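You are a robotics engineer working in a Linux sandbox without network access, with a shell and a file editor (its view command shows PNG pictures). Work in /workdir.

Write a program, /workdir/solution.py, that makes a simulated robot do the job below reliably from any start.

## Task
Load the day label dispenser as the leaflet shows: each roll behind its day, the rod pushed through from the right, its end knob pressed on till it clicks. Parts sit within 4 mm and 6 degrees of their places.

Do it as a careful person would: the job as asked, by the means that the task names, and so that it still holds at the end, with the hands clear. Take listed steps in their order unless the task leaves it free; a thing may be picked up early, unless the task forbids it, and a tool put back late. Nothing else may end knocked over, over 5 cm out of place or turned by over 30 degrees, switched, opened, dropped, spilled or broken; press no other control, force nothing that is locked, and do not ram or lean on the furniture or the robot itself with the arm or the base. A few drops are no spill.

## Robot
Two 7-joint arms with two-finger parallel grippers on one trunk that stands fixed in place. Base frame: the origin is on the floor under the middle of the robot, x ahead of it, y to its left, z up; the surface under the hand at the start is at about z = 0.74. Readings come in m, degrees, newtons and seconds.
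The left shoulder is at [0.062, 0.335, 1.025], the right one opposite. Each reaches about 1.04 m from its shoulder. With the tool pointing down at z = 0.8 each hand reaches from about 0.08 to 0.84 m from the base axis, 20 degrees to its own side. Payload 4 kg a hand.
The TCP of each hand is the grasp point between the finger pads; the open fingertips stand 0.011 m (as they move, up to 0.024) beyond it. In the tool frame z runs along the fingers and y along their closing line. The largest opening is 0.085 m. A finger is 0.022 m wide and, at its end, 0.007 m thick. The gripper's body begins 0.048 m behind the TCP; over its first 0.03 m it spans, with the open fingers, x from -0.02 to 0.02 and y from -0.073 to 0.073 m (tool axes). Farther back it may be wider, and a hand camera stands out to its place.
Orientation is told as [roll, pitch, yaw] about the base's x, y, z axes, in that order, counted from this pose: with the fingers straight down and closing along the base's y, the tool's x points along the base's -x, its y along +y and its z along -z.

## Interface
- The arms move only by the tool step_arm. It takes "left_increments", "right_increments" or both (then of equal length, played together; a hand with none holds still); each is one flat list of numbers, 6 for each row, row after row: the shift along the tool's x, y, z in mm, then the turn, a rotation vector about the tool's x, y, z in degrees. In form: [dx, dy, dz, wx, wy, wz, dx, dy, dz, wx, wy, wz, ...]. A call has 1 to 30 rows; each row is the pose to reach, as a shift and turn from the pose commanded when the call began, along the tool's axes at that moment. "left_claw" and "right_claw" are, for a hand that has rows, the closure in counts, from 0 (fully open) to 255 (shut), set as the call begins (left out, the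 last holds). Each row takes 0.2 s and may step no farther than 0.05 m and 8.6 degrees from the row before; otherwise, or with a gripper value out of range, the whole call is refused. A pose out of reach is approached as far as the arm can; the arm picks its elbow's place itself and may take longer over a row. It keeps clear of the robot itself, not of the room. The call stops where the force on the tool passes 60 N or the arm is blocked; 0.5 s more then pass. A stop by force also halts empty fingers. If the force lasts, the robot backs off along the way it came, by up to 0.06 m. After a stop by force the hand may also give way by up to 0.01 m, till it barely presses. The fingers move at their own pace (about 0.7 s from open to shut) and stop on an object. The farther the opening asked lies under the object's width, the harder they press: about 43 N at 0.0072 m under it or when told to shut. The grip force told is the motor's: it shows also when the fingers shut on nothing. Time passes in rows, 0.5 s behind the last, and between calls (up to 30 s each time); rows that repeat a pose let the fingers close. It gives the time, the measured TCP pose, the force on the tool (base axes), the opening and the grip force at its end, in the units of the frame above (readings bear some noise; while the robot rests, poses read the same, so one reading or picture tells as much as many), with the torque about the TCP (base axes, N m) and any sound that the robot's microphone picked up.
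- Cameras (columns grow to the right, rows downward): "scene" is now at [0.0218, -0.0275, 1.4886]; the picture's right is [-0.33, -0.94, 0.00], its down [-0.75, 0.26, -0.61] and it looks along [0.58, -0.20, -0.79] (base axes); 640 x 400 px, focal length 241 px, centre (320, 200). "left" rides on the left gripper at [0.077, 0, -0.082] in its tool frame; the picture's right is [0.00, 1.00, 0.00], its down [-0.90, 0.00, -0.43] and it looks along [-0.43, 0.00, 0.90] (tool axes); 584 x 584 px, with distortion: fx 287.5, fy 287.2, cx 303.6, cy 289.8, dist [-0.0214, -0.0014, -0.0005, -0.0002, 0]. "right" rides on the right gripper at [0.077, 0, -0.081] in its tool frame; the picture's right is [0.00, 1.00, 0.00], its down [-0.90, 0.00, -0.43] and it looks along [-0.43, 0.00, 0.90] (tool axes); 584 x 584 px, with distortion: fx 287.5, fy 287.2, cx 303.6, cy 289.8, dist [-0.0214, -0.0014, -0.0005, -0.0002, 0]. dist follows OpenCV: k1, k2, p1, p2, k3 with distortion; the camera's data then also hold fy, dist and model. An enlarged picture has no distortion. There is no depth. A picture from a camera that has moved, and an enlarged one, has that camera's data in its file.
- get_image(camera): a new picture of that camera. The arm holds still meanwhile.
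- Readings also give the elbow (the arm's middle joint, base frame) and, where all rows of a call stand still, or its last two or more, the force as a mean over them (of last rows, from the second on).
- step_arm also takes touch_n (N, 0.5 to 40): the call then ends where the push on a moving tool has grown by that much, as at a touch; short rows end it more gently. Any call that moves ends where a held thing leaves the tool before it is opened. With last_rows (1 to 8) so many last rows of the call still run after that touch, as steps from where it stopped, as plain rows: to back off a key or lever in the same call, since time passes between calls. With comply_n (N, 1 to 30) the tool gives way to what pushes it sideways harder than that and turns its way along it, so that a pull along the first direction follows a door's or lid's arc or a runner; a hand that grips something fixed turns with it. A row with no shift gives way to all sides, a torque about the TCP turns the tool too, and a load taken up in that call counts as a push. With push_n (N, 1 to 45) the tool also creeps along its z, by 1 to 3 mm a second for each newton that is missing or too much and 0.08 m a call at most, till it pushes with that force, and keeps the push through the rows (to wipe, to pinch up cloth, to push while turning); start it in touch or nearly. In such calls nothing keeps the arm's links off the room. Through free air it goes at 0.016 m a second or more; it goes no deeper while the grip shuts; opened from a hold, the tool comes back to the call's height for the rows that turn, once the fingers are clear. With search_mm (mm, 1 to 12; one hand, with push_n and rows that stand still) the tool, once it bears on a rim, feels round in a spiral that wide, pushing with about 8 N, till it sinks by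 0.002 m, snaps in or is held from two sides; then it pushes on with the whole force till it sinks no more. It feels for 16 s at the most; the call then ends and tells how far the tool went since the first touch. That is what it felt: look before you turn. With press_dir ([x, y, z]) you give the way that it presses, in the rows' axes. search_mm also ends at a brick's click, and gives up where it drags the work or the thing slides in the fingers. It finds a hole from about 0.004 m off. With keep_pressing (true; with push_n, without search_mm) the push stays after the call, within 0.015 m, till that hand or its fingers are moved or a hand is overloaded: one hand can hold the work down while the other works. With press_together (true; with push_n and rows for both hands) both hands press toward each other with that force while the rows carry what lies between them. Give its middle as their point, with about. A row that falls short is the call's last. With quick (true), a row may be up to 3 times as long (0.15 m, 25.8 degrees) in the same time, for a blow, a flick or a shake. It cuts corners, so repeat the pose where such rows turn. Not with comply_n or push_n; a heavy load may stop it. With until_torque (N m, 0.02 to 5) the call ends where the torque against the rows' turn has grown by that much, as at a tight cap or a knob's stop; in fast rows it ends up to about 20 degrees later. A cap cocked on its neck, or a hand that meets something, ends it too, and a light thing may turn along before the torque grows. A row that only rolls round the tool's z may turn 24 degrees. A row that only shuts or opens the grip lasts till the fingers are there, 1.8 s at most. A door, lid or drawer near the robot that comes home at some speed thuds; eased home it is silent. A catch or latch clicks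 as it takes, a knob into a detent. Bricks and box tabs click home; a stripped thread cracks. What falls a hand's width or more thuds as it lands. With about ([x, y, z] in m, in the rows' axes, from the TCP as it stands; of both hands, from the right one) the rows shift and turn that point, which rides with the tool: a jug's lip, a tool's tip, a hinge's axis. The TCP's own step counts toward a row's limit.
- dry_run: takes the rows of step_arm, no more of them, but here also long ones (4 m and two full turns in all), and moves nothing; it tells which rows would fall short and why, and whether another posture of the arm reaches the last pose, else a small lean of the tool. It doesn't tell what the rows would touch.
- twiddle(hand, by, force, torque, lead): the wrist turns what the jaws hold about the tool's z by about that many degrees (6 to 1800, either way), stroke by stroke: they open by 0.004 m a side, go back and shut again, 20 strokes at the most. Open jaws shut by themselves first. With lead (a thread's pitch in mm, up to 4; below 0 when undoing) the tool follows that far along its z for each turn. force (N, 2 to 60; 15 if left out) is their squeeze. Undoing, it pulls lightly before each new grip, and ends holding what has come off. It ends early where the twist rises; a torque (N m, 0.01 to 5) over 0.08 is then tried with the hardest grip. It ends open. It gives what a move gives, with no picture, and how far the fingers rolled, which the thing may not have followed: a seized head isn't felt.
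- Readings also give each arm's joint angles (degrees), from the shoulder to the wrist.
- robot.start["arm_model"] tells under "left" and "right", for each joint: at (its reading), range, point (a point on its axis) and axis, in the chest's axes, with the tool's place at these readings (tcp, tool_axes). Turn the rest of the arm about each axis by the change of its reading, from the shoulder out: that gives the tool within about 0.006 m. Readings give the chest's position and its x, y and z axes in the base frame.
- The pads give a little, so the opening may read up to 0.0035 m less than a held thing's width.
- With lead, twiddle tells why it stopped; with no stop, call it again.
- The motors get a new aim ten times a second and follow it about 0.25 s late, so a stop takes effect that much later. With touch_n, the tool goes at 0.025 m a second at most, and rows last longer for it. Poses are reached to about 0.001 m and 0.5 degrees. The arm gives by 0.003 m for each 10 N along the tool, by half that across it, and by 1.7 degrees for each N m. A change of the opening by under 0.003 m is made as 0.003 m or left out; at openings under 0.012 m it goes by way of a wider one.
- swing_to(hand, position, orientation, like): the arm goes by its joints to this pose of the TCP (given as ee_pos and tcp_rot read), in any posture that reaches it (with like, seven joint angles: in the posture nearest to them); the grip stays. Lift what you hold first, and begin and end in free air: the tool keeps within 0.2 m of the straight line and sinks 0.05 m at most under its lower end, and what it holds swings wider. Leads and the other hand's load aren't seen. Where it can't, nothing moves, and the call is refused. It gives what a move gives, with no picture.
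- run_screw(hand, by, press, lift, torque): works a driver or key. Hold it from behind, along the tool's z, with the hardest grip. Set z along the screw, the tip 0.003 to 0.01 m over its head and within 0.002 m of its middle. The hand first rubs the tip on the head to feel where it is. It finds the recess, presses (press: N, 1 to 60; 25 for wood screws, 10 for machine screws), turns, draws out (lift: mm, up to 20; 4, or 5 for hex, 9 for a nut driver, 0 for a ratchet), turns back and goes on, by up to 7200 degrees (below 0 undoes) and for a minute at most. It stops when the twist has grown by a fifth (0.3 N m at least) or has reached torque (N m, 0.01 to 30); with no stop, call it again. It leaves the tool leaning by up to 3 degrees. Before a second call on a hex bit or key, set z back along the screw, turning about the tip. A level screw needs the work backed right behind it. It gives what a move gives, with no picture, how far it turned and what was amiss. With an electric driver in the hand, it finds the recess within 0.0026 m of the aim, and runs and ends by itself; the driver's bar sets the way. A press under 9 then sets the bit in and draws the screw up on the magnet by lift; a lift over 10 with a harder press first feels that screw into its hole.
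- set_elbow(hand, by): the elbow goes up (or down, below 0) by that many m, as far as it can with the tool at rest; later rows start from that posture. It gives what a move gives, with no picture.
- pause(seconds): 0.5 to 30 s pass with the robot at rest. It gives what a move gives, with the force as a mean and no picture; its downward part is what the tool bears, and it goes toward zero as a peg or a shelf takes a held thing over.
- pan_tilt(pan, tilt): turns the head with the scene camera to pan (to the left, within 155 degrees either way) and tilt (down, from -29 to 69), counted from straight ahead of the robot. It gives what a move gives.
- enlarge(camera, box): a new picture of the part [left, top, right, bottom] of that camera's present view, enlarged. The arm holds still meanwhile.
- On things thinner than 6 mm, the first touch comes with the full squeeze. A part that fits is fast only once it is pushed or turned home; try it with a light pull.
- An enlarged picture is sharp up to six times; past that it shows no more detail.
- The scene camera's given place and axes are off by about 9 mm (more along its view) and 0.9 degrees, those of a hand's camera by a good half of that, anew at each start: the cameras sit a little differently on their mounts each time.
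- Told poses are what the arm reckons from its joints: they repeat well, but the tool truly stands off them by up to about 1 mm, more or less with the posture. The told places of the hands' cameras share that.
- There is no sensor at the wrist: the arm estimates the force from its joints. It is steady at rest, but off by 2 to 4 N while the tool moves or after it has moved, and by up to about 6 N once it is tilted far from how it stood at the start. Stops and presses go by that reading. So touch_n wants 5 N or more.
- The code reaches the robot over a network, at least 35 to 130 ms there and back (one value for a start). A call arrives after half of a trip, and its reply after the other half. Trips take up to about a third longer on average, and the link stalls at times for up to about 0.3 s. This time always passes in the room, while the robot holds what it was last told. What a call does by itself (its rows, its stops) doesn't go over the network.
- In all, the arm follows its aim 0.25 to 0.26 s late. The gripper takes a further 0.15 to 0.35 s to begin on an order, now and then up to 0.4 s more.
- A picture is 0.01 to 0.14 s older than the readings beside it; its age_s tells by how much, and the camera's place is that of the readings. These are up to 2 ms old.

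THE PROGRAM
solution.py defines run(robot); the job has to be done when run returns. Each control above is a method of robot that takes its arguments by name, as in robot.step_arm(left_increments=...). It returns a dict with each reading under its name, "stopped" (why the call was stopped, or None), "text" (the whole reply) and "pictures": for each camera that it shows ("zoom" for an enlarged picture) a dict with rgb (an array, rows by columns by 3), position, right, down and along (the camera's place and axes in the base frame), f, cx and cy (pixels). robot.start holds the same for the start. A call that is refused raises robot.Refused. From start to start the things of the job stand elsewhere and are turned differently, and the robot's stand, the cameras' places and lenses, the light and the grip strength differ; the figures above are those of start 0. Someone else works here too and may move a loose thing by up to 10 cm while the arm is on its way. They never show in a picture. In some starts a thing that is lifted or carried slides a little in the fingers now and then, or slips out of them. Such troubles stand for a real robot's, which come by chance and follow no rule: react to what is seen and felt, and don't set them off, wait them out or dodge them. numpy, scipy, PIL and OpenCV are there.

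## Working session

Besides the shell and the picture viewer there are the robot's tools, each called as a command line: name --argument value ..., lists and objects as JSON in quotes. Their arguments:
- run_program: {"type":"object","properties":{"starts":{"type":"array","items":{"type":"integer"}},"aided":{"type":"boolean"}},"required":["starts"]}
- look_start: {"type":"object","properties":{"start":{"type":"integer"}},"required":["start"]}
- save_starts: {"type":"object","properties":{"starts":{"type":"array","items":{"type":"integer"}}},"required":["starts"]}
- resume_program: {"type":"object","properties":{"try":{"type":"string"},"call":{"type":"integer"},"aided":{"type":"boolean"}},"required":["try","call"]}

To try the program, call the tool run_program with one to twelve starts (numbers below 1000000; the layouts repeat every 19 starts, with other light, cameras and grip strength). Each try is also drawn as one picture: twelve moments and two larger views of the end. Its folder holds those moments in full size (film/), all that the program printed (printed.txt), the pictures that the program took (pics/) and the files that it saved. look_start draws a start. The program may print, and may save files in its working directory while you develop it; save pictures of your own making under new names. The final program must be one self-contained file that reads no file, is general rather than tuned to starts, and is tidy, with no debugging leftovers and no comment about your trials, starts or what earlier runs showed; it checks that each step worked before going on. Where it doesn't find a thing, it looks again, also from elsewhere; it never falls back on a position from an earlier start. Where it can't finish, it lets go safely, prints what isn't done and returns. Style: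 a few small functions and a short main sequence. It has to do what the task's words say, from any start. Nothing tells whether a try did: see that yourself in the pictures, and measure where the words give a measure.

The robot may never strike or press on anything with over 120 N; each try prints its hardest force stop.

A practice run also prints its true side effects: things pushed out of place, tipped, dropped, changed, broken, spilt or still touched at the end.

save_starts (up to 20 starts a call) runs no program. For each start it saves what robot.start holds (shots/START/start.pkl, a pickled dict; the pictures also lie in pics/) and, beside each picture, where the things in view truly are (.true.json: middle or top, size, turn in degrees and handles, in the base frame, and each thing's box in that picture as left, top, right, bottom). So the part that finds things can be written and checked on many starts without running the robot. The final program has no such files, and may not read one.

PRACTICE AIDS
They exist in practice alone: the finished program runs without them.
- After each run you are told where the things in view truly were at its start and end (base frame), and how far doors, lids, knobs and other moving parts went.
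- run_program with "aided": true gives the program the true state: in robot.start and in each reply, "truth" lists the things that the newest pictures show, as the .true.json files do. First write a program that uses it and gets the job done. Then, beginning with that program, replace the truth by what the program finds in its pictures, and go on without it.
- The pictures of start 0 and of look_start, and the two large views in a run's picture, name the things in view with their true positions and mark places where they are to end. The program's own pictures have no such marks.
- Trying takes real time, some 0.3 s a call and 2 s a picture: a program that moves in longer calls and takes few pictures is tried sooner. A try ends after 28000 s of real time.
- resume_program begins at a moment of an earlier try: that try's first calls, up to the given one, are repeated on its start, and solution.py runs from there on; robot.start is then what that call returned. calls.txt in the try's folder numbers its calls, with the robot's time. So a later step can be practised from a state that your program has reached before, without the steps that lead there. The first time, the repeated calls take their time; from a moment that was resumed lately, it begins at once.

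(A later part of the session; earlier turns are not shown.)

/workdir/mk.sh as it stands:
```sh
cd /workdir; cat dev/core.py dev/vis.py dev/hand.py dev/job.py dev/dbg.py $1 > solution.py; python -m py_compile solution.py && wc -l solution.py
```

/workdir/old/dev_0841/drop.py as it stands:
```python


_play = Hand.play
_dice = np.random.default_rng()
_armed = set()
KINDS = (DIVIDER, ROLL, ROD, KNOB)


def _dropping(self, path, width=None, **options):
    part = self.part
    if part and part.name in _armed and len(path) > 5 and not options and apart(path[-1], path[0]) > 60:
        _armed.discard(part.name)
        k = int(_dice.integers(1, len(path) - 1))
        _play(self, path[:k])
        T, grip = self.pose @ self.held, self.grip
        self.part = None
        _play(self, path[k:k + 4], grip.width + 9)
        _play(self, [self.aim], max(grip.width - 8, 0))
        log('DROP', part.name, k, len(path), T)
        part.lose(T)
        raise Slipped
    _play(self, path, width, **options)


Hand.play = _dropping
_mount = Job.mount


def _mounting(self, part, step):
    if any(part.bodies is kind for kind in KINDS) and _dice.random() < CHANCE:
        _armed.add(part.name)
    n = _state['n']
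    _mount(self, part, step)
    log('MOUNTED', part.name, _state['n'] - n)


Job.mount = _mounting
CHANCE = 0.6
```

```bash
cd /workdir; cat dev/hand.py
```

```text
# ---------------------------------------------------------------- parts and grips

@dataclass(eq=False)
class Part:
    name: str
    bodies: list
    rest: np.ndarray
    seat: np.ndarray
    width: float
    play: float
    near: tuple = (0, 0)
    colour: tuple = None
    hands: tuple = ("left", "right")
    pose: np.ndarray = None
    seen: np.ndarray = None
    astray: bool = False

    def corners(self, T):
        return apply(T, np.concatenate(self.bodies))

    def lose(self):
        """Keeps its last known pose only as the place to look first."""
        self.pose, self.seen, self.astray = None, self.seen if self.pose is None else self.pose, True


@dataclass(eq=False)
class Grip:
    """A hand at H in the frame of a part at T. A usual grip is one that the part can be put in its place with."""
    hand: "Hand"
    T: np.ndarray
    H: np.ndarray
    width: float
    gape: float
    usual: bool = True
    cost: float = 0


def grasp(hand, part, lean, share=1.0):
    """The usual pose of the hand on a part; the more it leans, the less deep it goes, to keep off the part's rest."""
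    if part.bodies is DIVIDER:
        return turn(y=-lean) @ turn(z=180) @ DOWN @ shift(z=26 * share - 24)
    back, tilt, depth, room = (0, 0, 14, 30) if part.bodies is ROLL else (3.5, 25, 9, 23) if part.bodies is ROD else (3, 0, 6, 11)
    room -= ((part.width + part.play) / 2 + 7) * np.sin(np.radians(abs(lean))) + 11 * np.sin(np.radians(tilt))
    return across(hand, part.width, max(min(room, depth * share), 3), back, lean, tilt)


def across(hand, width, depth, back=0.0, lean=0.0, tilt=0.0):
    """The pose of a hand that shuts along x, its fingertips that deep and its camera to its own side."""
    return (shift(y=back * hand.side) @ turn(y=-lean) @ turn(x=-tilt * hand.side) @ turn(z=180 + 90 * hand.side)
            @ DOWN @ shift(z=depth - tips(width)))


def least_lean(hand, part, *poses):
    return next((lean for lean in range(0, 45, 3) if all(hand.reaches(T @ grasp(hand, part, lean)) for T in poses)), 45)


def usual_grips(hand, part, T, seat):
    flat = part.bodies is DIVIDER
    ends = [turn(z=0), turn(z=180)] if len(part.hands) == 2 else [turn(z=0)]
    effort = least_lean(hand, part, seat)
    for end, side, lean, share in product(ends, [0] if flat else [0, 180], range(-45, 46, 3), (1, 0.6, 0.25)):
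        H = grasp(hand, part, lean, share)
        if hand.name in part.hands and (not flat or lean > -16 and hand.reaches(seat @ H)):
            cost = effort + 40 * (1 - share) + flat * abs(lean - effort) / 3
            yield Grip(hand, T @ end @ turn(y=side), H, part.width, part.width + part.play, True, cost)


def other_grips(hand, part, T):
    """Grips on a part that has fallen: a divider by its faces or two edges, a round part across its axis or by its ends."""
    if part.bodies is DIVIDER:
        deep = {6: 0, 4.5: 1, 3: 3, 1.5: 30, 0: 60, -1.5: 90}
        jaws = [(T, shift(z=-33), 3, {-16: 0, -22: 24}, 100), (T, shift(z=-28) @ turn(x=90), 76, deep, 125)]
        jaws += [(T, shift(z=z) @ turn(z=90), 65, deep, cost) for z, cost in ((-40, 100), (-22, 110), (-55, 110))]
    else:
        jaws = [(T @ turn(y=angle), turn(x=90), part.width, {4: 0, 0: 5, -4: 20}, 100) for angle in range(0, 180, 15)]
        jaws += [(T, np.eye(4), np.ptp(part.bodies[0][:, 1]), {5: 0, -3: 10}, 125)]
    for pose, J, width, depths, cost in jaws * (part.bodies is not ROD):
        for angle, spin, depth in product(range(0, 360, 6), (0, 180), depths):
            H = J @ turn(y=angle) @ turn(z=spin) @ shift(z=depth - tips(width))
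            in_the_way = abs(100 - between(H[:3, 2], DOWN[:3, 2])) / 3 if part.bodies is DIVIDER else 0
            yield Grip(hand, pose, H, width, min(width + 14, 85), False, cost + depths[depth] + in_the_way)


def meeting(left, right):
    """How a part must be turned so that two hands on it come from above, each from its own side."""
    up, aside = -unit(left[:3, 2] + right[:3, 2] + 1e-6), unit(right[:3, 2] - left[:3, 2] + 1e-6)
    T = np.eye(4)
    T[:3, :3] = np.cross(aside, up), aside, up
    return T


# ---------------------------------------------------------------- hands

class Hand:
    def __init__(self, robot, name):
        self.robot, self.name = robot, name
        self.side = 1 if name == "left" else -1
        self.shoulder = np.array([62.0, 335.0 * self.side, 1025.0])
        self.rest = shift(380, 440 * self.side, 980) @ turn(z=180) @ DOWN
        self.other = self.part = self.grip = self.held = None
        self.read(robot.pause(seconds=0.5))
        self.whole = View(robot.get_image(camera=name)["pictures"][name])
        self.lens = inv(self.pose) @ self.whole.told
        self.mount = np.eye(4)

    def read(self, reply):
        angles = Rotation.from_euler("xyz", reply[self.name + "_tcp_rot"], degrees=True).as_rotvec(degrees=True)
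        self.aim = self.pose = twist(np.r_[1000 * np.array(reply[self.name + "_ee_pos"]), angles]) @ DOWN
        self.opening, self.joints = 1000 * reply[self.name + "_opening"], reply[self.name + "_joint angles"]

    def check(self, reply):
        """Raises Slipped if the fingers have lost their part."""
        told = f"({self.name} hand): the held thing left" in str(reply["stopped"])
        if self.part and (told or 1000 * reply[self.name + "_opening"] < max(self.grip.width - 5, 1.2)):
            self.part.pose, self.part = self.pose @ self.held, None
            raise Slipped

    def reaches(self, T):
        return all(norm(apply(T, [0, 0, z]) - self.shoulder) < 715 for z in (-310, -360))

    def strain(self, T):
        """How awkward a pose is; infinite for one that the arm can't take."""
        slant, spin = between(T[:3, 2], DOWN[:3, 2]), between(T[:2, 0] + 1e-6, (T[:3, 3] - self.shoulder)[:2])
        return slant + max(spin - 120, 0) if slant < 56 and spin < 155 and self.reaches(T) else np.inf

    def play(self, path, width=None, **options):
        """Goes through the poses, a row for each, unless it is stopped."""
        if width is not None:
            options[self.name + "_claw"] = int(np.clip(3 * (85 - width), 0, 255))
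        for i in range(0, len(path), 30):
            rows = [float(v) for T in path[i:i + 30] for v in untwist(inv(self.aim) @ T)]
            reply = self.robot.step_arm(**{self.name + "_increments": rows}, **options)
            self.read(reply)
            self.check(reply)
            self.other.check(reply)
            if reply["stopped"]:
                return
            goal = path[i:i + 30][-1]
            if apart(goal, self.pose) < 2.5:
                self.aim = goal @ twist(0.3 * untwist(inv(goal) @ self.pose))

    def move(self, *poses, step=40.0, **options):
        path = []
        for last, goal in zip((self.aim,) + poses, poses):
            way = untwist(inv(last) @ goal)
            n = int(max(norm(way[:3]) / step, norm(way[3:]) / 8.0)) + 1
            path += [last @ twist(way * (i + 1) / n) for i in range(n)]
        self.play(path, **options)

    def safe_height(self):
        """The height at which the hand and what it holds pass over all that stands on the table."""
        hang = self.pose[2, 3] - self.part.corners(self.pose @ self.held)[:, 2].min() if self.part else 0
        return TABLE + max(125, 102 + hang)

    def at(self, goal):
        return norm(untwist(inv(goal) @ self.pose)) < 5

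    def cross(self, goal, **options):
        """Up, across and down to the goal; the wrist turns the way that keeps it off its stops."""
        up, over = (shift(z=max(self.safe_height() - T[2, 3], 0)) @ T for T in (self.pose, goal))
        far = norm(untwist(inv(up) @ over)[3:]) > 130 or up[1, 0] * over[1, 0] < 0 > up[0, 0] + over[0, 0]
        self.move(up, *[shift(*(up + over)[:3, 3] / 2) @ turn(z=180) @ DOWN] * bool(far), over, goal, **options)
        return self.at(goal)

    def rise(self, height):
        for _ in range(4):
            if self.pose[2, 3] < height - 5:
                self.move(shift(z=height - self.pose[2, 3]) @ self.pose)

    def unwind(self):
        """Swings the arm into an easy posture."""
        self.rise(self.safe_height() + 60)
        place = [0.5, 0.15 * self.side, 0.98] if self.part else list(self.rest[:3, 3] / 1000)
        with suppress(self.robot.Refused):
            reply = self.robot.swing_to(hand=self.name, position=place, orientation=[0, 0, 180], like=[0, 20, 0, 90, 0, 70, 0])
            self.read(reply)
            self.check(reply)

    def travel(self, goal, **options):
        """Goes to the goal, by way of an easier posture if need be; tells whether it got there."""
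        cramped = abs(self.joints[4]) > 75 or self.joints[5] < 10 or abs(self.joints[6]) > 165
        if not (cramped and self.other.at(self.other.rest)) and self.cross(goal, **options):
            return True
        log('unwind', self.name, self.joints, inv(goal) @ self.pose)
        self.unwind()
        return self.cross(goal, **options)

    def park(self):
        if not self.at(self.rest):
            self.travel(self.rest)

    def facing(self, T, distance):
        """The pose from which the camera looks along the -z of T at its origin."""
        return T @ DOWN @ shift(0.15 * distance, 0, -distance) @ shift(*-self.lens[:3, 3])

    def hover(self, target, distance, spin=180, lean=0, **options):
        """Takes the camera to where it looks down on the target, leaning as much as the reach asks."""
        axis = unit((target - self.shoulder)[1::-1] * [1, -1])
        for angle in range(lean, 60, 3):
            T = self.facing(shift(*target) @ turn(*angle * axis) @ turn(z=spin), distance)
            T[2, 3] = max(T[2, 3], self.safe_height())
            if self.reaches(T):
                break
        self.travel(T, **options)

    def look(self, points=None, margin=10):
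        """A picture from the hand's camera, enlarged round the points if any are given."""
        if points is None:
            picture = self.robot.get_image(camera=self.name)["pictures"][self.name]
        else:
            around = (points[:, None] + box(*[(-margin, margin)] * 3)).reshape(-1, 3)
            uv = self.whole.project(around, self.pose @ self.lens @ self.mount).clip(0, self.whole.size)
            half = max(np.ptp(uv, axis=0).max() / 2, 48)
            middle = ((uv.min(0) + uv.max(0)) / 2).clip(half, self.whole.size - half)
            picture = self.robot.enlarge(camera=self.name, box=[int(v) for v in np.r_[middle - half, middle + half]])["pictures"]["zoom"]
        view = View(picture, self.mount).without(gripper(self.opening), self.pose)
        return view.without(gripper(self.other.opening), self.other.pose) if self.other.part else view

    def survey(self, points=None, margin=10):
        """Like look, but without what the hand holds."""
        view = self.look(points, margin)
        return view.without(self.part.bodies, self.pose @ self.held) if self.part else view

    def poise(self, grip):
        return self.travel(grip.T @ grip.H @ shift(z=-50), width=grip.gape)

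    def seize(self, part, grip):
        """From the poise, shuts the fingers on the part; backs off again if they don't find it."""
        goal = grip.T @ grip.H
        self.move(goal @ shift(z=-35), width=grip.gape)
        self.move(goal, step=5, touch_n=8)
        log('reach', part.name, inv(goal) @ self.pose)
        if apart(self.pose, goal) < 4:
            self.play([self.aim], grip.width - 8)
            log('grip', self.opening)
            if -2 < self.opening - grip.width < (0.7 if part.bodies is KNOB and grip.usual else 1.5):
                self.part, self.grip, self.held = part, grip, inv(self.pose) @ grip.T
                return True
            self.play([self.aim], grip.gape)
        self.move(self.pose @ shift(z=-50), step=15)
        return False

    def release(self):
        self.part.pose, self.part = self.pose @ self.held, None
        self.play([self.aim], self.grip.width + 8)
        self.move(self.pose @ shift(z=-45), step=12)

    def holding(self, T):
        """The hand's pose that puts the held part at T."""
        return T @ inv(self.held)

    def slides(self):
        """The poses that the held part may have slid to."""
        pad = self.pose @ shift(z=tips(self.grip.width) - 8)
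        return [pad @ twist([x, 0, z, 0, angle, 0]) @ inv(pad) @ self.pose @ self.held
                for x in (0, -5, 5) for z in (0, -4, 4, 8, 12, 16, 20, 25) for angle in (0, -5, 5, -12, 12)]

    def feed(self, T, way, step):
        """Pushes the held part along the way to T for as long as it keeps going; gives how far short it stays."""
        before, short = np.inf, (T - self.pose @ self.held)[:3, 3] @ way
        while 0.7 < short < before - 1.5:
            self.move(self.holding(T), step=step, touch_n=7)
            before, short = short, (T - self.pose @ self.held)[:3, 3] @ way
        return short
```

```bash
cd /workdir; sed -n 1,300p dev/job.py
```

```text
# ---------------------------------------------------------------- the job

HOPS = sorted(product((0, -1.3, 1.3), repeat=2), key=norm) + [(0, -2.6), (2.6, 0), (0, 2.6), (-2.6, 0)]
VIEWPOINTS = [(-10, -230), (-10, 200), (-150, 150), (100, -300), (100, 250), (-150, -300), (-50, 0), (-50, 450), (-50, -480)]
CALIBRATION = [(-50, 0, 320, 180, 0), (-50, 90, 240, 180, 0), (-50, -90, 240, 180, 0), (-50, 0, 260, 180, 28), (-160, 0, 220, 90, 0),
               (-50, 0, 260, 90, 28), (-50, 0, 330, 180, 0), (0, 0, 220, 270, 0), (-50, 0, 260, 270, 28)]


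class Job:
    def __init__(self, robot):
        self.robot, self.dice = robot, np.random.default_rng(0)
        self.hands = self.left, self.right = Hand(robot, "left"), Hand(robot, "right")
        self.left.other, self.right.other = self.right, self.left
        self.case = Part("dispenser", CASE, TABLE_TOP, np.eye(4), 74, 11)
        self.dividers = [Part(f"divider {i + 1}", DIVIDER, STAND, shift(0, bay(i + 0.5), 76), 3, 20, (-80, -280)) for i in range(6)]
        self.rolls = [Part(f"{day} roll", ROLL, RACK, shift(0, bay(i), 35.5), 51, 20, (-140, 110), DAYS[day]) for i, day in enumerate(DAYS)]
        self.rod = Part("rod", ROD, ROD_REST, shift(0, -126, 38), 23, 16, (80, -240), None, ("right",))
        self.knob = Part("knob", KNOB, KNOB_REST, shift(0, 126, 38), 24, 11, (30, 220), DAYS["Wednesday"], ("left",))
        self.parts = self.dividers + self.rolls + [self.rod, self.knob]
        self.waiting = list(self.parts)
        self.base, self.home, self.rests = shift(580, 0, TABLE), None, {}

    def call(self, hand):
        """Gives the hand the table to itself."""
        if not hand.other.part:
            hand.other.park()
        return hand

    def nearest(self, point):
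        return self.call(min(self.hands, key=lambda hand: norm(point - hand.shoulder)))

    def obstacles(self, part):
        bodies = [apply(other.pose, body) for other in self.parts if other is not part and other.pose is not None for body in other.bodies]
        bodies += [apply(self.base, body) for body in CASE] + list(self.rests.values()) * part.astray
        return [ConvexHull(body) for body in [TABLE_TOP] + bodies]

    def clearing(self, hand):
        """The hand's pose that sets its part on the table where there is most room among the things."""
        corners, hulls = np.concatenate(list(self.rests.values())), self.obstacles(hand.part)[1:]
        spots = [shift(*self.dice.choice(corners, 3).mean(0)[:2], TABLE + 10) @ turn(z=180) @ DOWN for _ in range(300)]
        T = min(spots, key=lambda T: overlap(T[None, :3, 3], hulls) + 999 * (not hand.reaches(shift(z=40) @ T)))
        return shift(z=max(TABLE - hand.part.corners(T @ hand.held)[:, 2].min(), tips(hand.grip.width) - 10)) @ T

    def let_go(self):
        """Empties both hands. A loose part goes back on its rest, or onto the table if it has been off that before."""
        for hand in sorted(self.hands, key=lambda hand: hand.part in self.waiting):
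            with suppress(Slipped):
                if hand.part in self.waiting:
                    goal = self.clearing(self.call(hand)) if hand.part.astray and hand.part is not self.rod else hand.grip.T @ hand.grip.H
                    if hand.travel(shift(z=40) @ goal):
                        hand.move(goal, step=5, touch_n=7)
                if hand.part:
                    hand.release()

    # ------------------------------------------------------------ the dispenser

    def overlook(self, first, only=None):
        """Yields a hand and its view from one high place after another, beginning near the first."""
        for place in [first[:2, 3]] + [self.base[:2, 3] + offset for offset in VIEWPOINTS]:
            spot = np.r_[place + self.dice.uniform(-25, 25, 2), TABLE]
            hand = only or self.nearest(spot)
            hand.hover(spot, 440, width=None if hand.part else 85)
            yield hand, hand.survey()

    def seek_dispenser(self, only=None):
        for _, view in self.overlook(self.base, only):
            T, support = find_dispenser(view)
            log('seek D', support, T)
            if support > 0.65:
                self.base = shift(*T[:2, 3], TABLE) @ turn(z=heading(T))
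                return
        raise Unfinished("the dispenser is nowhere to be seen")

    def see_strip(self, hand):
        view = hand.survey(apply(self.base, STRIP_CORNERS))
        for part in self.dividers:
            view = view if part in self.waiting else view.without(DIVIDER, self.base @ part.seat)
        return fit_strip(view, self.base)

    def sight(self, hand, spin=180):
        """Measures the dispenser with the hand that is to work on it."""
        for _ in range(3):
            hand.hover(apply(self.base, [-51, 0, 10]), 220, spin + heading(forward(self.base)))
            T, support = self.see_strip(hand)
            log('sight', hand.name, support, T)
            if support > (0.55 if apart(T, self.base) < 2 else 0.8):
                self.base = T
                return
            self.seek_dispenser(hand)
        raise Unfinished("the dispenser can't be measured")

    def calibrate(self, hand):
        """Finds how the camera sits on the hand from views of the day strip."""
        views = []
        for x, y, distance, spin, lean in CALIBRATION:
            hand.hover(apply(self.base, [x, y, 10]), distance, spin, lean)
            views.append(hand.look(apply(self.base, STRIP_CORNERS), 20))
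        start, v = self.base, np.zeros(10)

        def misses(v):
            corners = apply(start @ twist([*v[6:9], 0, 0, v[9]]), STRIP_CORNERS)
            errors = [(view.project(corners, view.told @ twist(v[:6])) - uv).ravel() * 700 / view.f[0] for view, uv in seen]
            return np.concatenate(errors + [v[:6] / [5, 5, 8, 0.5, 0.5, 0.5], [start[2, 3] + v[8] - TABLE]])

        for _ in range(2):
            fits = (fit_strip(view, self.base, (10, 10, 10, 1, 1, 3)) for view in views)
            fits = [found if found[1] > 0.9 else find_dispenser(view) for view, found in zip(views, fits)]
            seen = [(view, view.project(apply(T, STRIP_CORNERS))) for view, (T, support) in zip(views, fits) if support > 0.85]
            v = least_squares(misses, v, loss="soft_l1").x
            hand.mount, self.base = twist(v[:6]), start @ twist([*v[6:9], 0, 0, v[9]])
            for view in views:
                view.pose = view.told @ hand.mount
            log('mount', hand.name, v, len(seen), misses(v).std())
        return len(seen) > 5 and misses(v).std() < 2.5

    def prepare(self):
        T, support = best(find_dispenser(View(self.robot.start["pictures"][hand.name])) for hand in self.hands)
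        for hand in self.hands:
            hand.unwind()
        if support > 0.65:
            self.base = shift(*T[:2, 3], TABLE) @ turn(z=heading(T))
        else:
            self.seek_dispenser()
        for hand in self.hands:
            if not (self.calibrate(self.call(hand)) or self.seek_dispenser(hand) or self.calibrate(hand)):
                raise Unfinished("the cameras can't be calibrated")
        for part in [self.rod] + self.dividers + self.rolls + [self.knob]:
            if part.pose is None:
                self.seek(part)

    def hold_case(self, hand, y, *goals):
        """Grips the dispenser across its walls, so that the arm also reaches it at the goals."""
        ways = (shift(0, y, 20) @ across(hand, 74, 0, tilt=tilt) for tilt in (0, 10, 20, 30))
        H = min(ways, key=lambda H: min(max(hand.strain(T @ H) for T in (self.base, *goals)), 999 + H[2, 2]))
        grip = Grip(hand, self.base, H, 74, 85)
        return hand.poise(grip) and hand.seize(self.case, grip)

    def align(self):
        """Turns the dispenser to face the robot, and so that the rod's own rest is out of the rod's way."""
        saddles = apply(self.rod.pose, [[0, 40, 0], [0, 207, 0]])

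        def clear(T, margin):
            return all(abs(x) > margin or not -415 < y < -110 for x, y, _ in apply(inv(T), saddles))

        for _ in range(3):
            if abs(heading(self.base)) < 90 and clear(self.base, 33):
                return
            goals = [forward(self.base) @ turn(z=angle) for angle in sorted(range(-24, 25), key=abs)]
            goal = next((T for T in goals if clear(T, 38)), goals[0])
            log('align', self.base, goal)
            hand = self.nearest(self.base[:3, 3])
            self.sight(hand)
            with suppress(Slipped):
                if self.hold_case(hand, 0, goal):
                    if abs(heading(self.base)) > 90:
                        hand.cross(hand.holding(shift(z=30) @ goal), step=10)
                        hand.feed(goal, DOWN[:3, 2], 2)
                    else:
                        hand.move(*(hand.holding(self.base @ twist(untwist(inv(self.base) @ goal) * t)) for t in np.arange(1, 9) / 8))
                    self.base = hand.pose @ hand.held
                    hand.release()
            self.sight(hand)

    # ------------------------------------------------------------ finding the parts

    def vacant(self, T):
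        """Whether no part is known to be at T."""
        return all(part.pose is None or apart(part.pose, T) > 14 for part in self.parts)

    def spot_dividers(self, hand, view, parts):
        for stand in find_stand(view):
            close = hand.survey(apply(stand, box((-35, 35), (-145, 145), (0, 84))))
            fits = [measure(close, parts[-1], [stand @ shift(x, y + dy, 74) for x in (-14, -7, 0, 7) for dy in range(0, 42, 3)], LEVEL)
                    for y in range(105, -148, -42)]
            log('dividers', [(T[:2, 3], q) for T, q in fits])
            for T, support in fits:
                if parts and support > 0.7 and self.vacant(T):
                    part = parts.pop(0)
                    part.pose, part.astray = T, False

    def resting(self, hand, view, part):
        """Yields fits of a round part that lies level, as it does on its rest."""
        width, height, yaws = ((24, 27, range(0, 360, 2)) if part is self.rod else (24, 20, range(0, 360, 15)) if part is self.knob else
                               (48, 33.5, range(-90, 90, 15)))
        for height in [height, 11.5] if part is self.rod and part.astray else [height]:
            for spot in find_patches(likeness(plan(view, height), part.colour), width):
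                spot = spot @ shift(z=height)
                T, _ = best_fit(view, part.bodies, [spot @ turn(z=yaw) for yaw in yaws], LEVEL)
                close = hand.survey(np.r_[part.corners(T), part.corners(spot)])
                if part is self.rod:
                    guesses = [T @ shift(x, y) @ turn(z=yaw) for x in (-3, 0, 3) for y in (-4, 0, 4) for yaw in np.arange(-3, 3.1, 0.5)]
                else:
                    guesses = [T] + [spot @ shift(x, y) @ turn(z=yaw) for x, y in product(range(-12, 13, 4), repeat=2) for yaw in yaws]
                yield measure(close, part, [best_fit(close, part.bodies, guesses, LEVEL)[0]], FREE if part.astray else LEVEL)

    def fallen(self, hand, view, part):
        """Yields fits of a part that lies any way up."""
        for other in self.parts:
            if other.pose is not None and other.colour == part.colour and part.bodies is not DIVIDER:
                view = view.without(other.bodies, other.pose)
        for guesses in find_strays(view, part):
            close = hand.survey(part.corners(guesses[0]), 20)
            fits = (measure(close, part, [guess], FREE) for guess in guesses)
            yield from sorted((found for found in fits if part.bodies is not DIVIDER or abs(facing(view, found[0])) > 0.4), key=lambda found: -found[1])[:1]

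    def likeliest(self, view, part, fits):
        """The first sure fit, or else the best, among those that no other part accounts for."""
        found = []
        for T, support in fits:
            log('spot', part.name, support, T)
            if self.vacant(T) and (part.bodies is not ROLL or colour_at(view, T) == part.colour):
                found.append((T, support))
                if support > 0.86:
                    break
        return best(found)

    def study(self, hand, part, T):
        """Measures a fallen part from two sides."""
        middle, views = part.corners(T).mean(0), []
        ray = unit(middle - hand.pose[:3, 3])
        for aside in (-45, 45):
            hand.hover(middle + [0, aside, 0], 190)
            view = hand.survey(part.corners(T), 20)
            for other in self.parts:
                if other.pose is not None and other.corners(other.pose)[:, 2].max() > middle[2] + 10:
                    view = view.without(other.bodies, other.pose)
            views.append(view)
        return measure_fallen(views, part, T, ray)

    def seek(self, wanted):
        """Looks about until it knows where the wanted part is, and notes the others of its kind on the way."""
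        usual = forward(self.base) @ shift(*wanted.near)
        for tried, (hand, view) in enumerate(self.overlook(usual if wanted.seen is None else wanted.seen)):
            missing = [part for part in self.waiting if part.bodies is wanted.bodies and part.pose is None]
            beside = view.without(DISPENSER, self.base)
            if wanted.bodies is DIVIDER:
                self.spot_dividers(hand, beside, sorted(missing, key=lambda part: part.astray))
            for part in missing:
                if part is self.rod or not (part.astray or part.bodies is DIVIDER):
                    T, support = self.likeliest(view, part, self.resting(hand, beside, part))
                    part.pose = upright(T) if support > 0.78 else None
            if wanted.pose is None and (wanted.astray or tried > 3) and wanted is not self.rod:
                T, support = self.likeliest(view, wanted, self.fallen(hand, view.without(LABELS, self.base), wanted))
                if support > 0.6:
                    T, support = self.study(hand, wanted, T)
                    log('study', wanted.name, support, T)
                    wanted.pose, wanted.astray = T if support > 0.68 else None, True
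            if wanted.pose is not None:
                self.rests.update({part: apply(part.pose, part.rest) for part in missing if part.pose is not None and not part.astray})
                return
        raise Unfinished(f"the {wanted.name} is nowhere to be seen")

    # ------------------------------------------------------------ taking them up

    def grips(self, hand, part, T):
        """A hand's grips on the part; the unusual ones are worth less if the other hand can't finish the work."""
        grips = list(usual_grips(hand, part, T, self.base @ part.seat))
        if part.astray:
            detour = 0 if any(usual_grips(hand.other, part, T, self.base @ part.seat)) else 60
            grips += [replace(grip, cost=grip.cost + detour) for grip in other_grips(hand, part, T)]
        return grips

    def choose(self, part, failed):
        """The easiest grip on the part that has room and is unlike those that failed."""
        hulls, T = self.obstacles(part), part.pose if part.bodies is DIVIDER else upright(part.pose)
        grips = [grip for hand in self.hands for grip in self.grips(hand, part, T)]
        for grip in grips:
            G = grip.T @ grip.H
            grip.cost += grip.hand.strain(G) + norm(G[:3, 3] - grip.hand.shoulder) / 100
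            grip.cost += 40 * sum(abs(G[:3, 1] @ F[:3, 1]) > 0.9 and G[:3, 2] @ F[:3, 2] > 0.98 and apart(G, F) < 12 for F in failed)
        grips.sort(key=lambda grip: grip.cost)
        return next((grip for grip in grips if grip.cost < np.inf and has_room(grip.T @ grip.H, grip, hulls)), None)

    def refine(self, hand, part, T, slack):
        """Measures a part closely from the poise."""
        guesses = [T @ twist([x, y, 0, 0, 0, angle]) for x in (0, -4, 4) for y in (0, -2, 2, -4, 4, -6, 6) for angle in (0, -4, 4)]
        return measure(hand.look(part.corners(T)), part, guesses, slack)

    def dislodge(self, part):
        """Draws a divider that lies awkwardly down its slope and toward free room with the fingertips."""
        T = part.pose
        normal = T[:3, 1] * np.sign(T[2, 1])
        if part.bodies is DIVIDER and normal[2] > 0.7:
            points, hulls = apply(T, filled(DIVIDER)), self.obstacles(part)
            gain = 2 * normal + 0.2 * unit(self.base[:3, 3] - T[:3, 3]) + self.dice.normal(0, 0.1, 3)
            inside = (np.abs(apply(inv(self.base), points.mean(0))[:2]) < (30, 107)).all()
            way = max(((self.base @ turn(z=angle))[:3, 1] for angle in range(0, 360, 180 if inside else 10)),
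                      key=lambda way: gain @ way - sum(np.clip(overlap(points + far * way, hulls) / 6, 0, 1) for far in (8, 20, 40, 60)))
            spot = apply(T, [0, 0, -26]) + 12 * np.cross(normal, np.cross(way, normal))
            hand = self.nearest(spot)
            H = next(H for H in (shift(*spot) @ turn(y=-lean) @ turn(z=180) @ DOWN @ shift(z=-tips(0)) for lean in range(0, 90, 5)) if hand.reaches(H))
            if hand.travel(shift(z=20) @ H, width=12):
                hand.move(shift(z=-10) @ H, step=3, touch_n=6)
                log('drag', inv(H) @ hand.pose, way)
                hand.move(shift(*50 * way) @ hand.pose, step=3, push_n=7)
                log('dragged', inv(H) @ hand.pose)
                hand.move(shift(z=30) @ hand.pose)
                self.sight(hand)
```

```bash
cd /workdir; sed -n 300,570p dev/job.py; cat dev/dbg.py dev/drop.py
```

```text
                self.sight(hand)

    def take(self, part, grip):
        """From the poise, makes sure where a part on its rest is, and grips it."""
        hand = grip.hand
        if not part.astray:
            T, support = self.refine(hand, part, grip.T, (4, 4, 1, 0, 0, 4))
            log('hover', part.name, hand.name, grip.width, grip.cost, support, T, inv(grip.T) @ T)
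            if support < 0.7:
                for other in self.waiting:
                    other.pose = None if other.bodies is part.bodies and other is not part else other.pose
                return False
            grip.T = part.pose = T
        return hand.seize(part, grip)

    def pick(self, part):
        """Takes the part up in a usual grip and gives the hand that holds it."""
        failed, sighted = [], None
        for _ in range(9):
            if part.pose is None:
                self.seek(part)
            grip = self.choose(part, failed)
            log('choose', part.name, part.astray, grip and (grip.hand.name, grip.width, grip.cost), part.pose)
            if grip:
                hand = self.call(grip.hand)
                if hand is not sighted and grip.usual:
                    self.sight(sighted := hand, self.spin(hand, part))
                if not hand.poise(grip):
                    failed += [grip.T @ grip.H] * 2
                    continue
                if self.take(part, grip):
                    hand.move(shift(z=20) @ hand.pose, step=8)
                    for _ in range(3 if part.bodies is DIVIDER or grip.width == part.width and abs(grip.H[1, 1]) < 0.5 else 0):
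                        hand = hand if hand.grip.usual else self.pass_over(hand)
                    if hand.grip.usual:
                        if hand is not sighted:
                            self.sight(self.call(hand), self.spin(hand, part))
                        return hand
                    self.let_go()
                    part.lose()
                    continue
                failed.append(grip.T @ grip.H)
            self.dislodge(part)
            part.lose()
        raise Unfinished(f"the {part.name} can't be picked up")

    def spin(self, hand, part):
        return 180 if part.bodies is DIVIDER or part is self.rod else 180 + 90 * hand.side

    def pass_over(self, giver):
        """The other hand takes the part over in a better grip; gives the hand that holds it then."""
        taker, part = giver.other, giver.part
        giver.move(shift(z=max(giver.safe_height() - giver.pose[2, 3], 0)) @ giver.pose)
        if giver.grip.width > 10:
            self.adopt(giver, *measure(giver.look(part.corners(giver.pose @ giver.held), 20), part, giver.slides(), (3, 3, 3, 4, 4, 4)))
        own, place = inv(giver.held), shift(min(self.base[0, 3], 600), np.clip(self.base[1, 3], -50, 50), TABLE + 165)
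        place = place @ turn(z=self.dice.uniform(-15, 15))
        hulls = [ConvexHull(apply(own, body)) for body in gripper(giver.grip.width) + [CAMERA]]
        plans = []
        for grip in self.grips(taker, part, np.eye(4)):
            T = place @ meeting(*[own, grip.T @ grip.H][::giver.side])
            plans.append((grip.cost + giver.strain(T @ own) + taker.strain(T @ grip.T @ grip.H)
                          + abs(90 - between(own[:3, 2], (grip.T @ grip.H)[:3, 2])) * 2, T, grip))
        for cost, T, grip in sorted(plans, key=lambda plan: plan[0]):
            if cost < np.inf and has_room(grip.T @ grip.H, grip, hulls):
                there = self.call(giver).travel(T @ own)
                grip.T = giver.pose @ giver.held @ grip.T
                if not (there and taker.poise(grip)):
                    return giver
                if part.bodies is not DIVIDER:
                    found, support = self.refine(taker, part, grip.T, FREE)
                    grip.T = found if support > 0.75 else grip.T
                log('pass', cost, grip.width, grip.usual)
                if not taker.seize(part, grip):
                    return giver
                giver.release()
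                return taker
        log('no pass')
        return giver

    # ------------------------------------------------------------ putting them in

    def adopt(self, hand, T, support):
        log('held', hand.part.name, support, hand.opening, inv(hand.pose @ hand.held) @ T)
        if support > 0.55:
            hand.held = inv(hand.pose) @ T
        return bool(support > 0.55)

    def regard(self, hand, doubt=False):
        """Measures how the part sits in the fingers."""
        part, T = hand.part, hand.pose @ hand.held
        if part.bodies is DIVIDER:
            view = hand.look(apply(T, DIVIDER_EDGE[0]), 30)
            found, support = fit_held_divider(view, T)
            if doubt or support < 0.7 or apart(found, T) > 1.3:
                log('doubt', support, inv(T) @ found)
                other = hand.other
                other.travel(other.facing(shift(*T[:3, 3]) @ turn(z=heading(self.base) + 20 * other.side) @ turn(x=-50 * other.side)
                                          @ turn(z=180 + 90 * other.side), 330))
                self.adopt(hand, *measure(other.look(part.corners(T), 30), part, hand.slides(), (4, 0.3, 4, 0.3, 5, 0.3)))
                other.park()
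                found, support = fit_held_divider(view, hand.pose @ hand.held)
            return self.adopt(hand, found, support) or doubt
        view = hand.look(part.corners(T), 15)
        if part is self.rod:
            head, _ = best_fit(view, ROD[:1], [T @ shift(0, y, z) for y in (-4, 0, 4) for z in (-4, 0, 4)], (0.5, 2, 2, 1, 0, 0))
            guesses = [head @ turn(droop, 0, yaw) for droop in np.arange(-8, 4, 0.5) for yaw in (-0.6, 0, 0.6)]
            return self.adopt(hand, *best_fit(view, ROD, guesses, (0.5, 1, 1, 2, 0, 1)))
        return self.adopt(hand, *measure(view, part, hand.slides(), (0.5, 4, 4, 4, 0, 0.5)))

    def seat_for(self, hand, *also):
        """Where the held part belongs, a round one rolled about its axis as the arm's reach asks."""
        part, seat = hand.part, self.base @ hand.part.seat
        if part.bodies is DIVIDER:
            return seat
        wanted = seat @ grasp(hand, part, least_lean(hand, part, seat, *also))
        return seat @ turn(y=untwist(inv(seat) @ wanted @ hand.held)[4])

    def lower(self, hand):
        """Feels for the mouth of the slot or bay, and lets the part down into it."""
        part, down, seat = hand.part, DOWN[:3, 2], self.seat_for(hand)
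        above, entry = (25, 15) if part.bodies is DIVIDER else (82, 68)
        if part.bodies is ROLL:
            fingertips = apply(inv(self.base) @ hand.holding(seat), box((-11, 11), (-32, 32), [tips(part.width)]))
            seat = shift(z=max(32.5 - fingertips[:, 2].min(), 0)) @ seat
        hand.move(hand.holding(shift(z=above + 12) @ seat), step=15)
        hand.feed(shift(z=above) @ seat, down, 4)
        for hop in HOPS:
            aim = shift(*self.base[:3, :2] @ hop) @ seat
            hand.move(hand.holding(shift(z=above) @ aim))
            short = hand.feed(shift(z=entry) @ aim, down, 2)
            log('hop', hop, short)
            if short < 2:
                short = hand.feed(aim, down, 4)
                log('lower', part.name, short, inv(self.base @ part.seat) @ hand.pose @ hand.held)
                return short < (10 if part.bodies is DIVIDER else 45)
        return False

    def load(self, part):
        hand, above = self.pick(part), shift(z=50 if part.bodies is DIVIDER else 92)
        for tried in range(3):
            there = hand.travel(hand.holding(above @ self.seat_for(hand)))
            T, support = self.see_strip(hand)
            log('strip', support, inv(self.base) @ T)
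            if tried or support < 0.5 or apart(T, self.base) > 3:
                self.sight(hand, self.spin(hand, part))
                there = hand.travel(hand.holding(above @ self.seat_for(hand)))
            if there and self.regard(hand, tried or part.astray) and self.lower(hand):
                hand.release()
                return

    def in_place(self, part):
        """Looks whether a divider or roll sits where it belongs."""
        seat = self.base @ part.seat
        hand = min(self.hands, key=lambda hand: apart(hand.pose, seat))
        aside = -15 if part.bodies is DIVIDER else 0
        self.call(hand).hover(apply(seat, [-20, aside, 0]), 150, self.spin(hand, part) + heading(self.base))
        view = hand.look(part.corners(seat), 20)
        heights, slack = ((0, 10, 20), 4) if part.bodies is DIVIDER else ([0], 0)
        T, support = measure(view, part, [seat @ shift(x, y, z) for x in (0, -3, 3) for y in (0, -1.5, 1.5) for z in heights], (3, 2, slack, 2, 0, 2))
        log('check', part.name, support, inv(seat) @ T)
        return support > 0.55 and apart(T, seat) < 5 and (part.bodies is DIVIDER or printed(view, T))

    def thread(self, rod):
        """Pushes the rod through from the right, while the left hand holds the dispenser."""
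        hand, way = self.pick(rod), self.base[:3, 1]
        seat = self.seat_for(hand, self.base @ rod.seat @ shift(y=-250))
        if not (hand.travel(hand.holding(shift(*self.base[:3, :3] @ [24, -252, 10]) @ seat))
                and self.hold_case(self.left, 113) and self.regard(hand)):
            return False
        bush = self.base @ shift(0, -113, 38)
        guesses = [bush @ shift(x, 0, z) for x in range(-9, 10, 3) for z in range(-6, 7, 3)]
        T, support = best_fit(hand.survey(apply(bush, BUSH[0]), 15), BUSH, guesses, (3, 0, 3, 0, 0, 0), 1)
        log('bush', support, inv(bush) @ T)
        if support < 0.6:
            return False
        seat = shift(*(T - bush)[:3, 3]) @ seat
        outside = hand.holding(shift(*-248 * way) @ seat)
        hand.move(outside, step=10)
        short = 228 + hand.feed(shift(*-228 * way) @ seat, way, 1.5)
        for x, z in HOPS:
            steer = T @ turn(x=np.degrees(z / max(240 - short, 60)), z=np.degrees(x / max(240 - short, 60))) @ inv(T)
            if x or z:
                hand.move(hand.holding(steer @ shift(*-(short + 9) * way) @ seat), step=5)
            short = hand.feed(steer @ seat, way, 4)
            log('rod', (x, z), short)
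            if short < 2:
                self.home = inv(self.base @ rod.seat) @ hand.pose
                hand.release()
                return True
        hand.move(outside, step=10)
        return False

    def pinch(self, way, distance):
        """Moves both hands toward each other along the way."""
        count = int(abs(distance) / 4) + 1
        steps = {hand.name + "_increments": [float(v) for i in range(1, count + 1) for v in
                                             np.r_[way @ hand.pose[:3, :3] * hand.side * distance * i / count, 0, 0, 0]] for hand in self.hands}
        reply = self.robot.step_arm(**steps)
        for hand in self.hands:
            hand.read(reply)
        return reply

    def press(self, way):
        """Squeezes knob and rod together till the knob clicks, then eases off."""
        for pressed in range(1, 19):
            reply = self.pinch(way, 1.2)
            clicked = "snap" in str(reply.get("heard")) or "click" in str(reply.get("heard"))
            if clicked or np.dot(reply["left_wrist_force"], way) < -36:
                break
        log('press', pressed, clicked)
        self.pinch(way, -1.2 * pressed - 2)
        return clicked

    def cap(self, knob):
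        """Presses the knob on from the left, while the right hand holds the rod."""
        hand, way = self.pick(knob), -self.base[:3, 1]
        seat = self.seat_for(hand)
        home = Grip(self.right, self.base @ self.rod.seat, self.home, self.rod.width, self.rod.width + self.rod.play)
        if not (hand.travel(hand.holding(shift(*-26 * way) @ seat)) and self.right.poise(home) and self.right.seize(self.rod, home)):
            return False
        for x, z in HOPS * self.regard(hand):
            aim = shift(*self.base[:3, :3] @ [x, 0, z]) @ seat
            hand.move(hand.holding(shift(*-18 * way) @ aim), step=5)
            short = hand.feed(aim, way, 1.5)
            log('touch', (x, z), short)
            if short < 4:
                if self.press(way):
                    hand.release()
                    return True
                break
        hand.move(hand.holding(shift(*-26 * way) @ seat), step=5)
        return False

    def mount(self, part, step):
        """Repeats a step until its part is in place."""
        for _ in range(6):
            done = False
            with suppress(Slipped):
                done = step(part)
            self.let_go()
            if done or step == self.load and self.in_place(part):
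                part.pose = self.base @ part.seat
                self.waiting.remove(part)
                return
            part.lose()
        raise Unfinished(f"the {part.name} doesn't go into its place")


def run(robot):
    job = Job(robot)
    _state['job'] = job
    try:
        job.prepare()
        job.align()
        _keep(job)
        for part in job.dividers + job.rolls:
            job.mount(part, job.load)
            _keep(job)
        job.mount(job.rod, job.thread)
        _keep(job)
        job.mount(job.knob, job.cap)
    except (Unfinished, robot.Refused) as reason:
        job.let_go()
        print(f"Stopped: {reason}. Not in place: {', '.join(part.name for part in job.waiting)}.")
    for hand in job.hands:
        hand.park()


# ---- development only
_state = {'reply': None, 'n': 0}


def _fmt(v):
    if isinstance(v, np.ndarray) and v.shape == (4, 4):
        return _fmt(untwist(v))
    if isinstance(v, (np.ndarray, list, tuple)):
        return '[' + ' '.join(_fmt(x) for x in v) + ']'
    if isinstance(v, (float, np.floating)):
        return f'{v:.2f}' if abs(v) < 1.5 else f'{v:.1f}'
    return str(v)


_logfile = open('log.txt', 'w')


def log(*a):
    print(_state['n'], *map(_fmt, a), file=_logfile, flush=True)


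class _Spy:
    def __init__(self, robot):
        self.robot, self.start, self.Refused = robot, robot.start, robot.Refused
        self.last = {}

    def __getattr__(self, name):
        def call(**k):
            r = getattr(self.robot, name)(**k)
            _state['n'] += 1
            if r.get('stopped') and ('touch_n' not in k or 'touch' not in r['stopped'] and 'force' not in r['stopped']):
                log('STOP', name, r['stopped'][:200])
            for line in r['text'].splitlines():
                if any(w in line.lower() for w in ('sound', 'click', 'thud', 'heard')):
                    log('SOUND', line[:200])
            _watch(r)
            if name in ('enlarge', 'get_image') and r.get('truth'):
                print(_state['n'], [(t['name'], t['centre'], t['yaw'], t['tilt']) for t in r['truth']], file=_truthfile, flush=True)
            return r
        return call


_truthfile = open('truth.txt', 'w')
_run = run


def run(robot):
    _run(_Spy(robot))


def _keep(job):
    import pickle
    state = dict(base=job.base, mounts=[h.mount for h in job.hands], poses=[p.pose for p in job.parts],
                 waiting=[job.parts.index(p) for p in job.waiting], home=job.home, rests=[job.rests.get(p) for p in job.parts])
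    pickle.dump(state, open(f"state{_state['n']:03d}.pkl", 'wb'))


def _restore(robot, path):
    import pickle
    state = pickle.load(open(path, 'rb'))
    job = _state['job'] = Job(robot)
    job.base, job.waiting = state['base'], [job.parts[i] for i in state['waiting']]
    for h, m in zip(job.hands, state['mounts']):
        h.mount = m
    for p, T in zip(job.parts, state['poses']):
        p.pose = T
    job.home, job.rests = state['home'], {p: r for p, r in zip(job.parts, state['rests']) if r is not None}
    return job


def _watch(r):
    job = _state.get('job')
    for hand in job.hands if job and r.get('truth') and 'left_ee_pos' in r else ():
        if hand.part:
            probe = copy(hand)
            probe.read(r)
            T = probe.pose @ hand.held
            mid = apply(T, [0, 0, -28] if hand.part.bodies is DIVIDER else [0, 120, 0] if hand.part.bodies is ROD else [0, 0, 0])
            kind = {'divider': 'roll divider', 'rod': 'dispenser rod', 'dispenser': 'xx'}.get(hand.part.name.split()[0], hand.part.name.lower().split()[0])
            near = [t for t in r['truth'] if kind in t['name'] and 'pad' not in t['name'] and 'rest' not in t['name']]
            if near:
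                t = min(near, key=lambda t: norm(1000 * np.array(t['centre']) - mid))
                off = 1000 * np.array(t['centre']) - mid
                last = _state.get(hand.name, np.zeros(3))
                if norm(off) > 4 and norm(off - last) > 3:
                    log('TRUE', hand.part.name, 'off', off, 'at', 1000 * np.array(t['centre']), t['yaw'], t['tilt'], probe.opening)
                _state[hand.name] = off


_play = Hand.play
_dice = np.random.default_rng()
_armed = set()


def _dropping(self, path, width=None, **options):
    part = self.part
    if part and part.name in _armed and len(path) > 5 and not options and apart(path[-1], path[0]) > 60:
        _armed.discard(part.name)
        k = min(int(_dice.integers(1, 19)), len(path))
        _play(self, path[:k])
        T, grip = self.pose @ self.held, self.grip
        self.part = None
        _play(self, path[k:k + 4] or [self.aim], grip.width + 9)
        _play(self, [self.aim], max(grip.width - 8, 0))
        log('DROP', part.name, k, len(path), T)
        part.pose = T
        raise Slipped
    _play(self, path, width, **options)


Hand.play = _dropping
_mount = Job.mount


def _mounting(self, part, step):
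    if _dice.random() < CHANCE['d' if part.bodies is DIVIDER else 'r' if part.bodies is ROLL else part.name]:
        _armed.add(part.name)
    n = _state['n']
    try:
        _mount(self, part, step)
        log('MOUNTED', part.name, _state['n'] - n)
    except Unfinished as e:
        log('GAVEUP', part.name, _state['n'] - n, e)
        self.let_go()
        self.waiting.remove(part)
        _state['gave'] = _state.get('gave', 0) + 1
        if _state['gave'] > 1:
            raise


Job.mount = _mounting
CHANCE = dict(d=0.3, r=0.3, rod=0.3, knob=0.2)
```

```bash
cd /workdir; sh mk.sh; cat ev.py lg.py pic.py ed.py rv.py; python ev.py 029
```

```text
1380 solution.py
"events per run: python ev.py 028"
import sys,glob,re
for f in sorted(glob.glob(f'runs/{sys.argv[1]}_*/log.txt')):
    out=[];drop={}
    for l in open(f):
        l=l.replace('divider ','d').replace(' roll',''); w=l.split()
        if w[1]=='DROP': drop[w[2]]=w[0]
        elif w[1]=='STOP' and 'left the tool' in l: out.append(f'real@{w[0]}')
        elif w[1]=='STOP': out.append(f'stop@{w[0]}')
        elif w[1]=='GAVEUP': out.append(f'**{w[2]}@{drop.get(w[2],"-")}..{w[0]} {"unseen" if "nowhere" in l else "nopick" if "picked" in l else "other"}')
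        elif w[1]=='MOUNTED' and (w[2] in drop or int(w[3])>42): out.append(f'{w[2][:4]}@{drop.get(w[2],"-"+w[0])}+{w[3]}')
    print(f.split('/')[1],*out)
"compact log: python lg.py run lo hi"
import sys,re
run=sys.argv[1]; lo=int(sys.argv[2]) if len(sys.argv)>2 else 0; hi=int(sys.argv[3]) if len(sys.argv)>3 else 10**6
skip=sys.argv[4].split(',') if len(sys.argv)>4 else []
def short(m):
    x=float(m[0]); return (f'{x:.0f}' if abs(x)>=3 else f'{x:.1f}').replace('-0.0','0').replace('0.0','0')
for l in open(f'runs/{run}/log.txt'):
    n,k=l.split()[:2]
    if not lo<=int(n)<=hi or k in skip or k in('mount','hop','sight','strip','face'): continue
    if k=='spot' and float(re.search(r' (\d\.\d\d) ',l)[1])<.7: continue
    l=re.sub(r'\[.*\]',lambda m:re.sub(r'-?\d+\.\d+',short,m[0]),l.rstrip())
    print(l.replace('divider','d').replace(' roll','').replace('; the commanded pose is now the measured one','')[:150])
import sys,glob,re
def pic(run,n):
    "file of the picture taken by call n"
    calls=[l.split() for l in open(f'runs/{run}/calls.txt') if l[0].isdigit()]
    shots=[int(c[0]) for c in calls if c[-1] in('enlarge','get_image')]
    files=[f for f in sorted(glob.glob(f'runs/{run}/pics/*.png'),key=lambda f:int(f.split('/')[-1].split('_')[0])) if '/000_' not in f]
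    shots=shots[-len(files):]
    return files[max(i for i,s in enumerate(shots) if s<=n)]
if __name__=='__main__': print(*[pic(sys.argv[1],int(n)) for n in sys.argv[2:]])
J='/workdir/dev/job.py'; H='/workdir/dev/hand.py'; V='/workdir/dev/vis.py'; C='/workdir/dev/core.py'; G='/workdir/dev/dbg.py'
def sub(f,a,b):
    s=open(f).read(); assert s.count(a)==1,(f,s.count(a),a); open(f,'w').write(s.replace(a,b))
def span(f,a,b,new):
    s=open(f).read(); i=s.index(a); j=s.index(b,i) if b else len(s); open(f,'w').write(s[:i]+new+s[j:])
exec(open('/workdir/ld.py').read())
import re
from pic import pic
def mounts(run):
    m={}
    for l in open(f'/workdir/runs/{run}/log.txt'):
        k=re.match(r'\d+ mount (\w+) \[(.*?)\]',l)
        if k: m[k[1]]=twist(np.array([float(x) for x in k[2].split()])[:6])
    return m
def view(run,n,hand=None):
    f=pic(run,n); p=load(f); k=p['name'].split('_')[1]
    return View(p,mounts(run)[hand or k])
029_start12 d5@158+13 Wedn@232+13
029_start13 **d2@138..302 unseen **d6@-..538 unseen
029_start14 d4@204+55 d5@259+14 **d6@272..714 nopick Thur@787+50 **rod@-..1324 other
029_start15 Mond@207+14 Thur@260+13 Satu@293+13 **Sunday@306..594 unseen
029_start16 d4@153+62 d5@215+235 Tues@506+41 **Wednesday@-..572 unseen Thur@584+52
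029_start17 **knob@407..675 other
```

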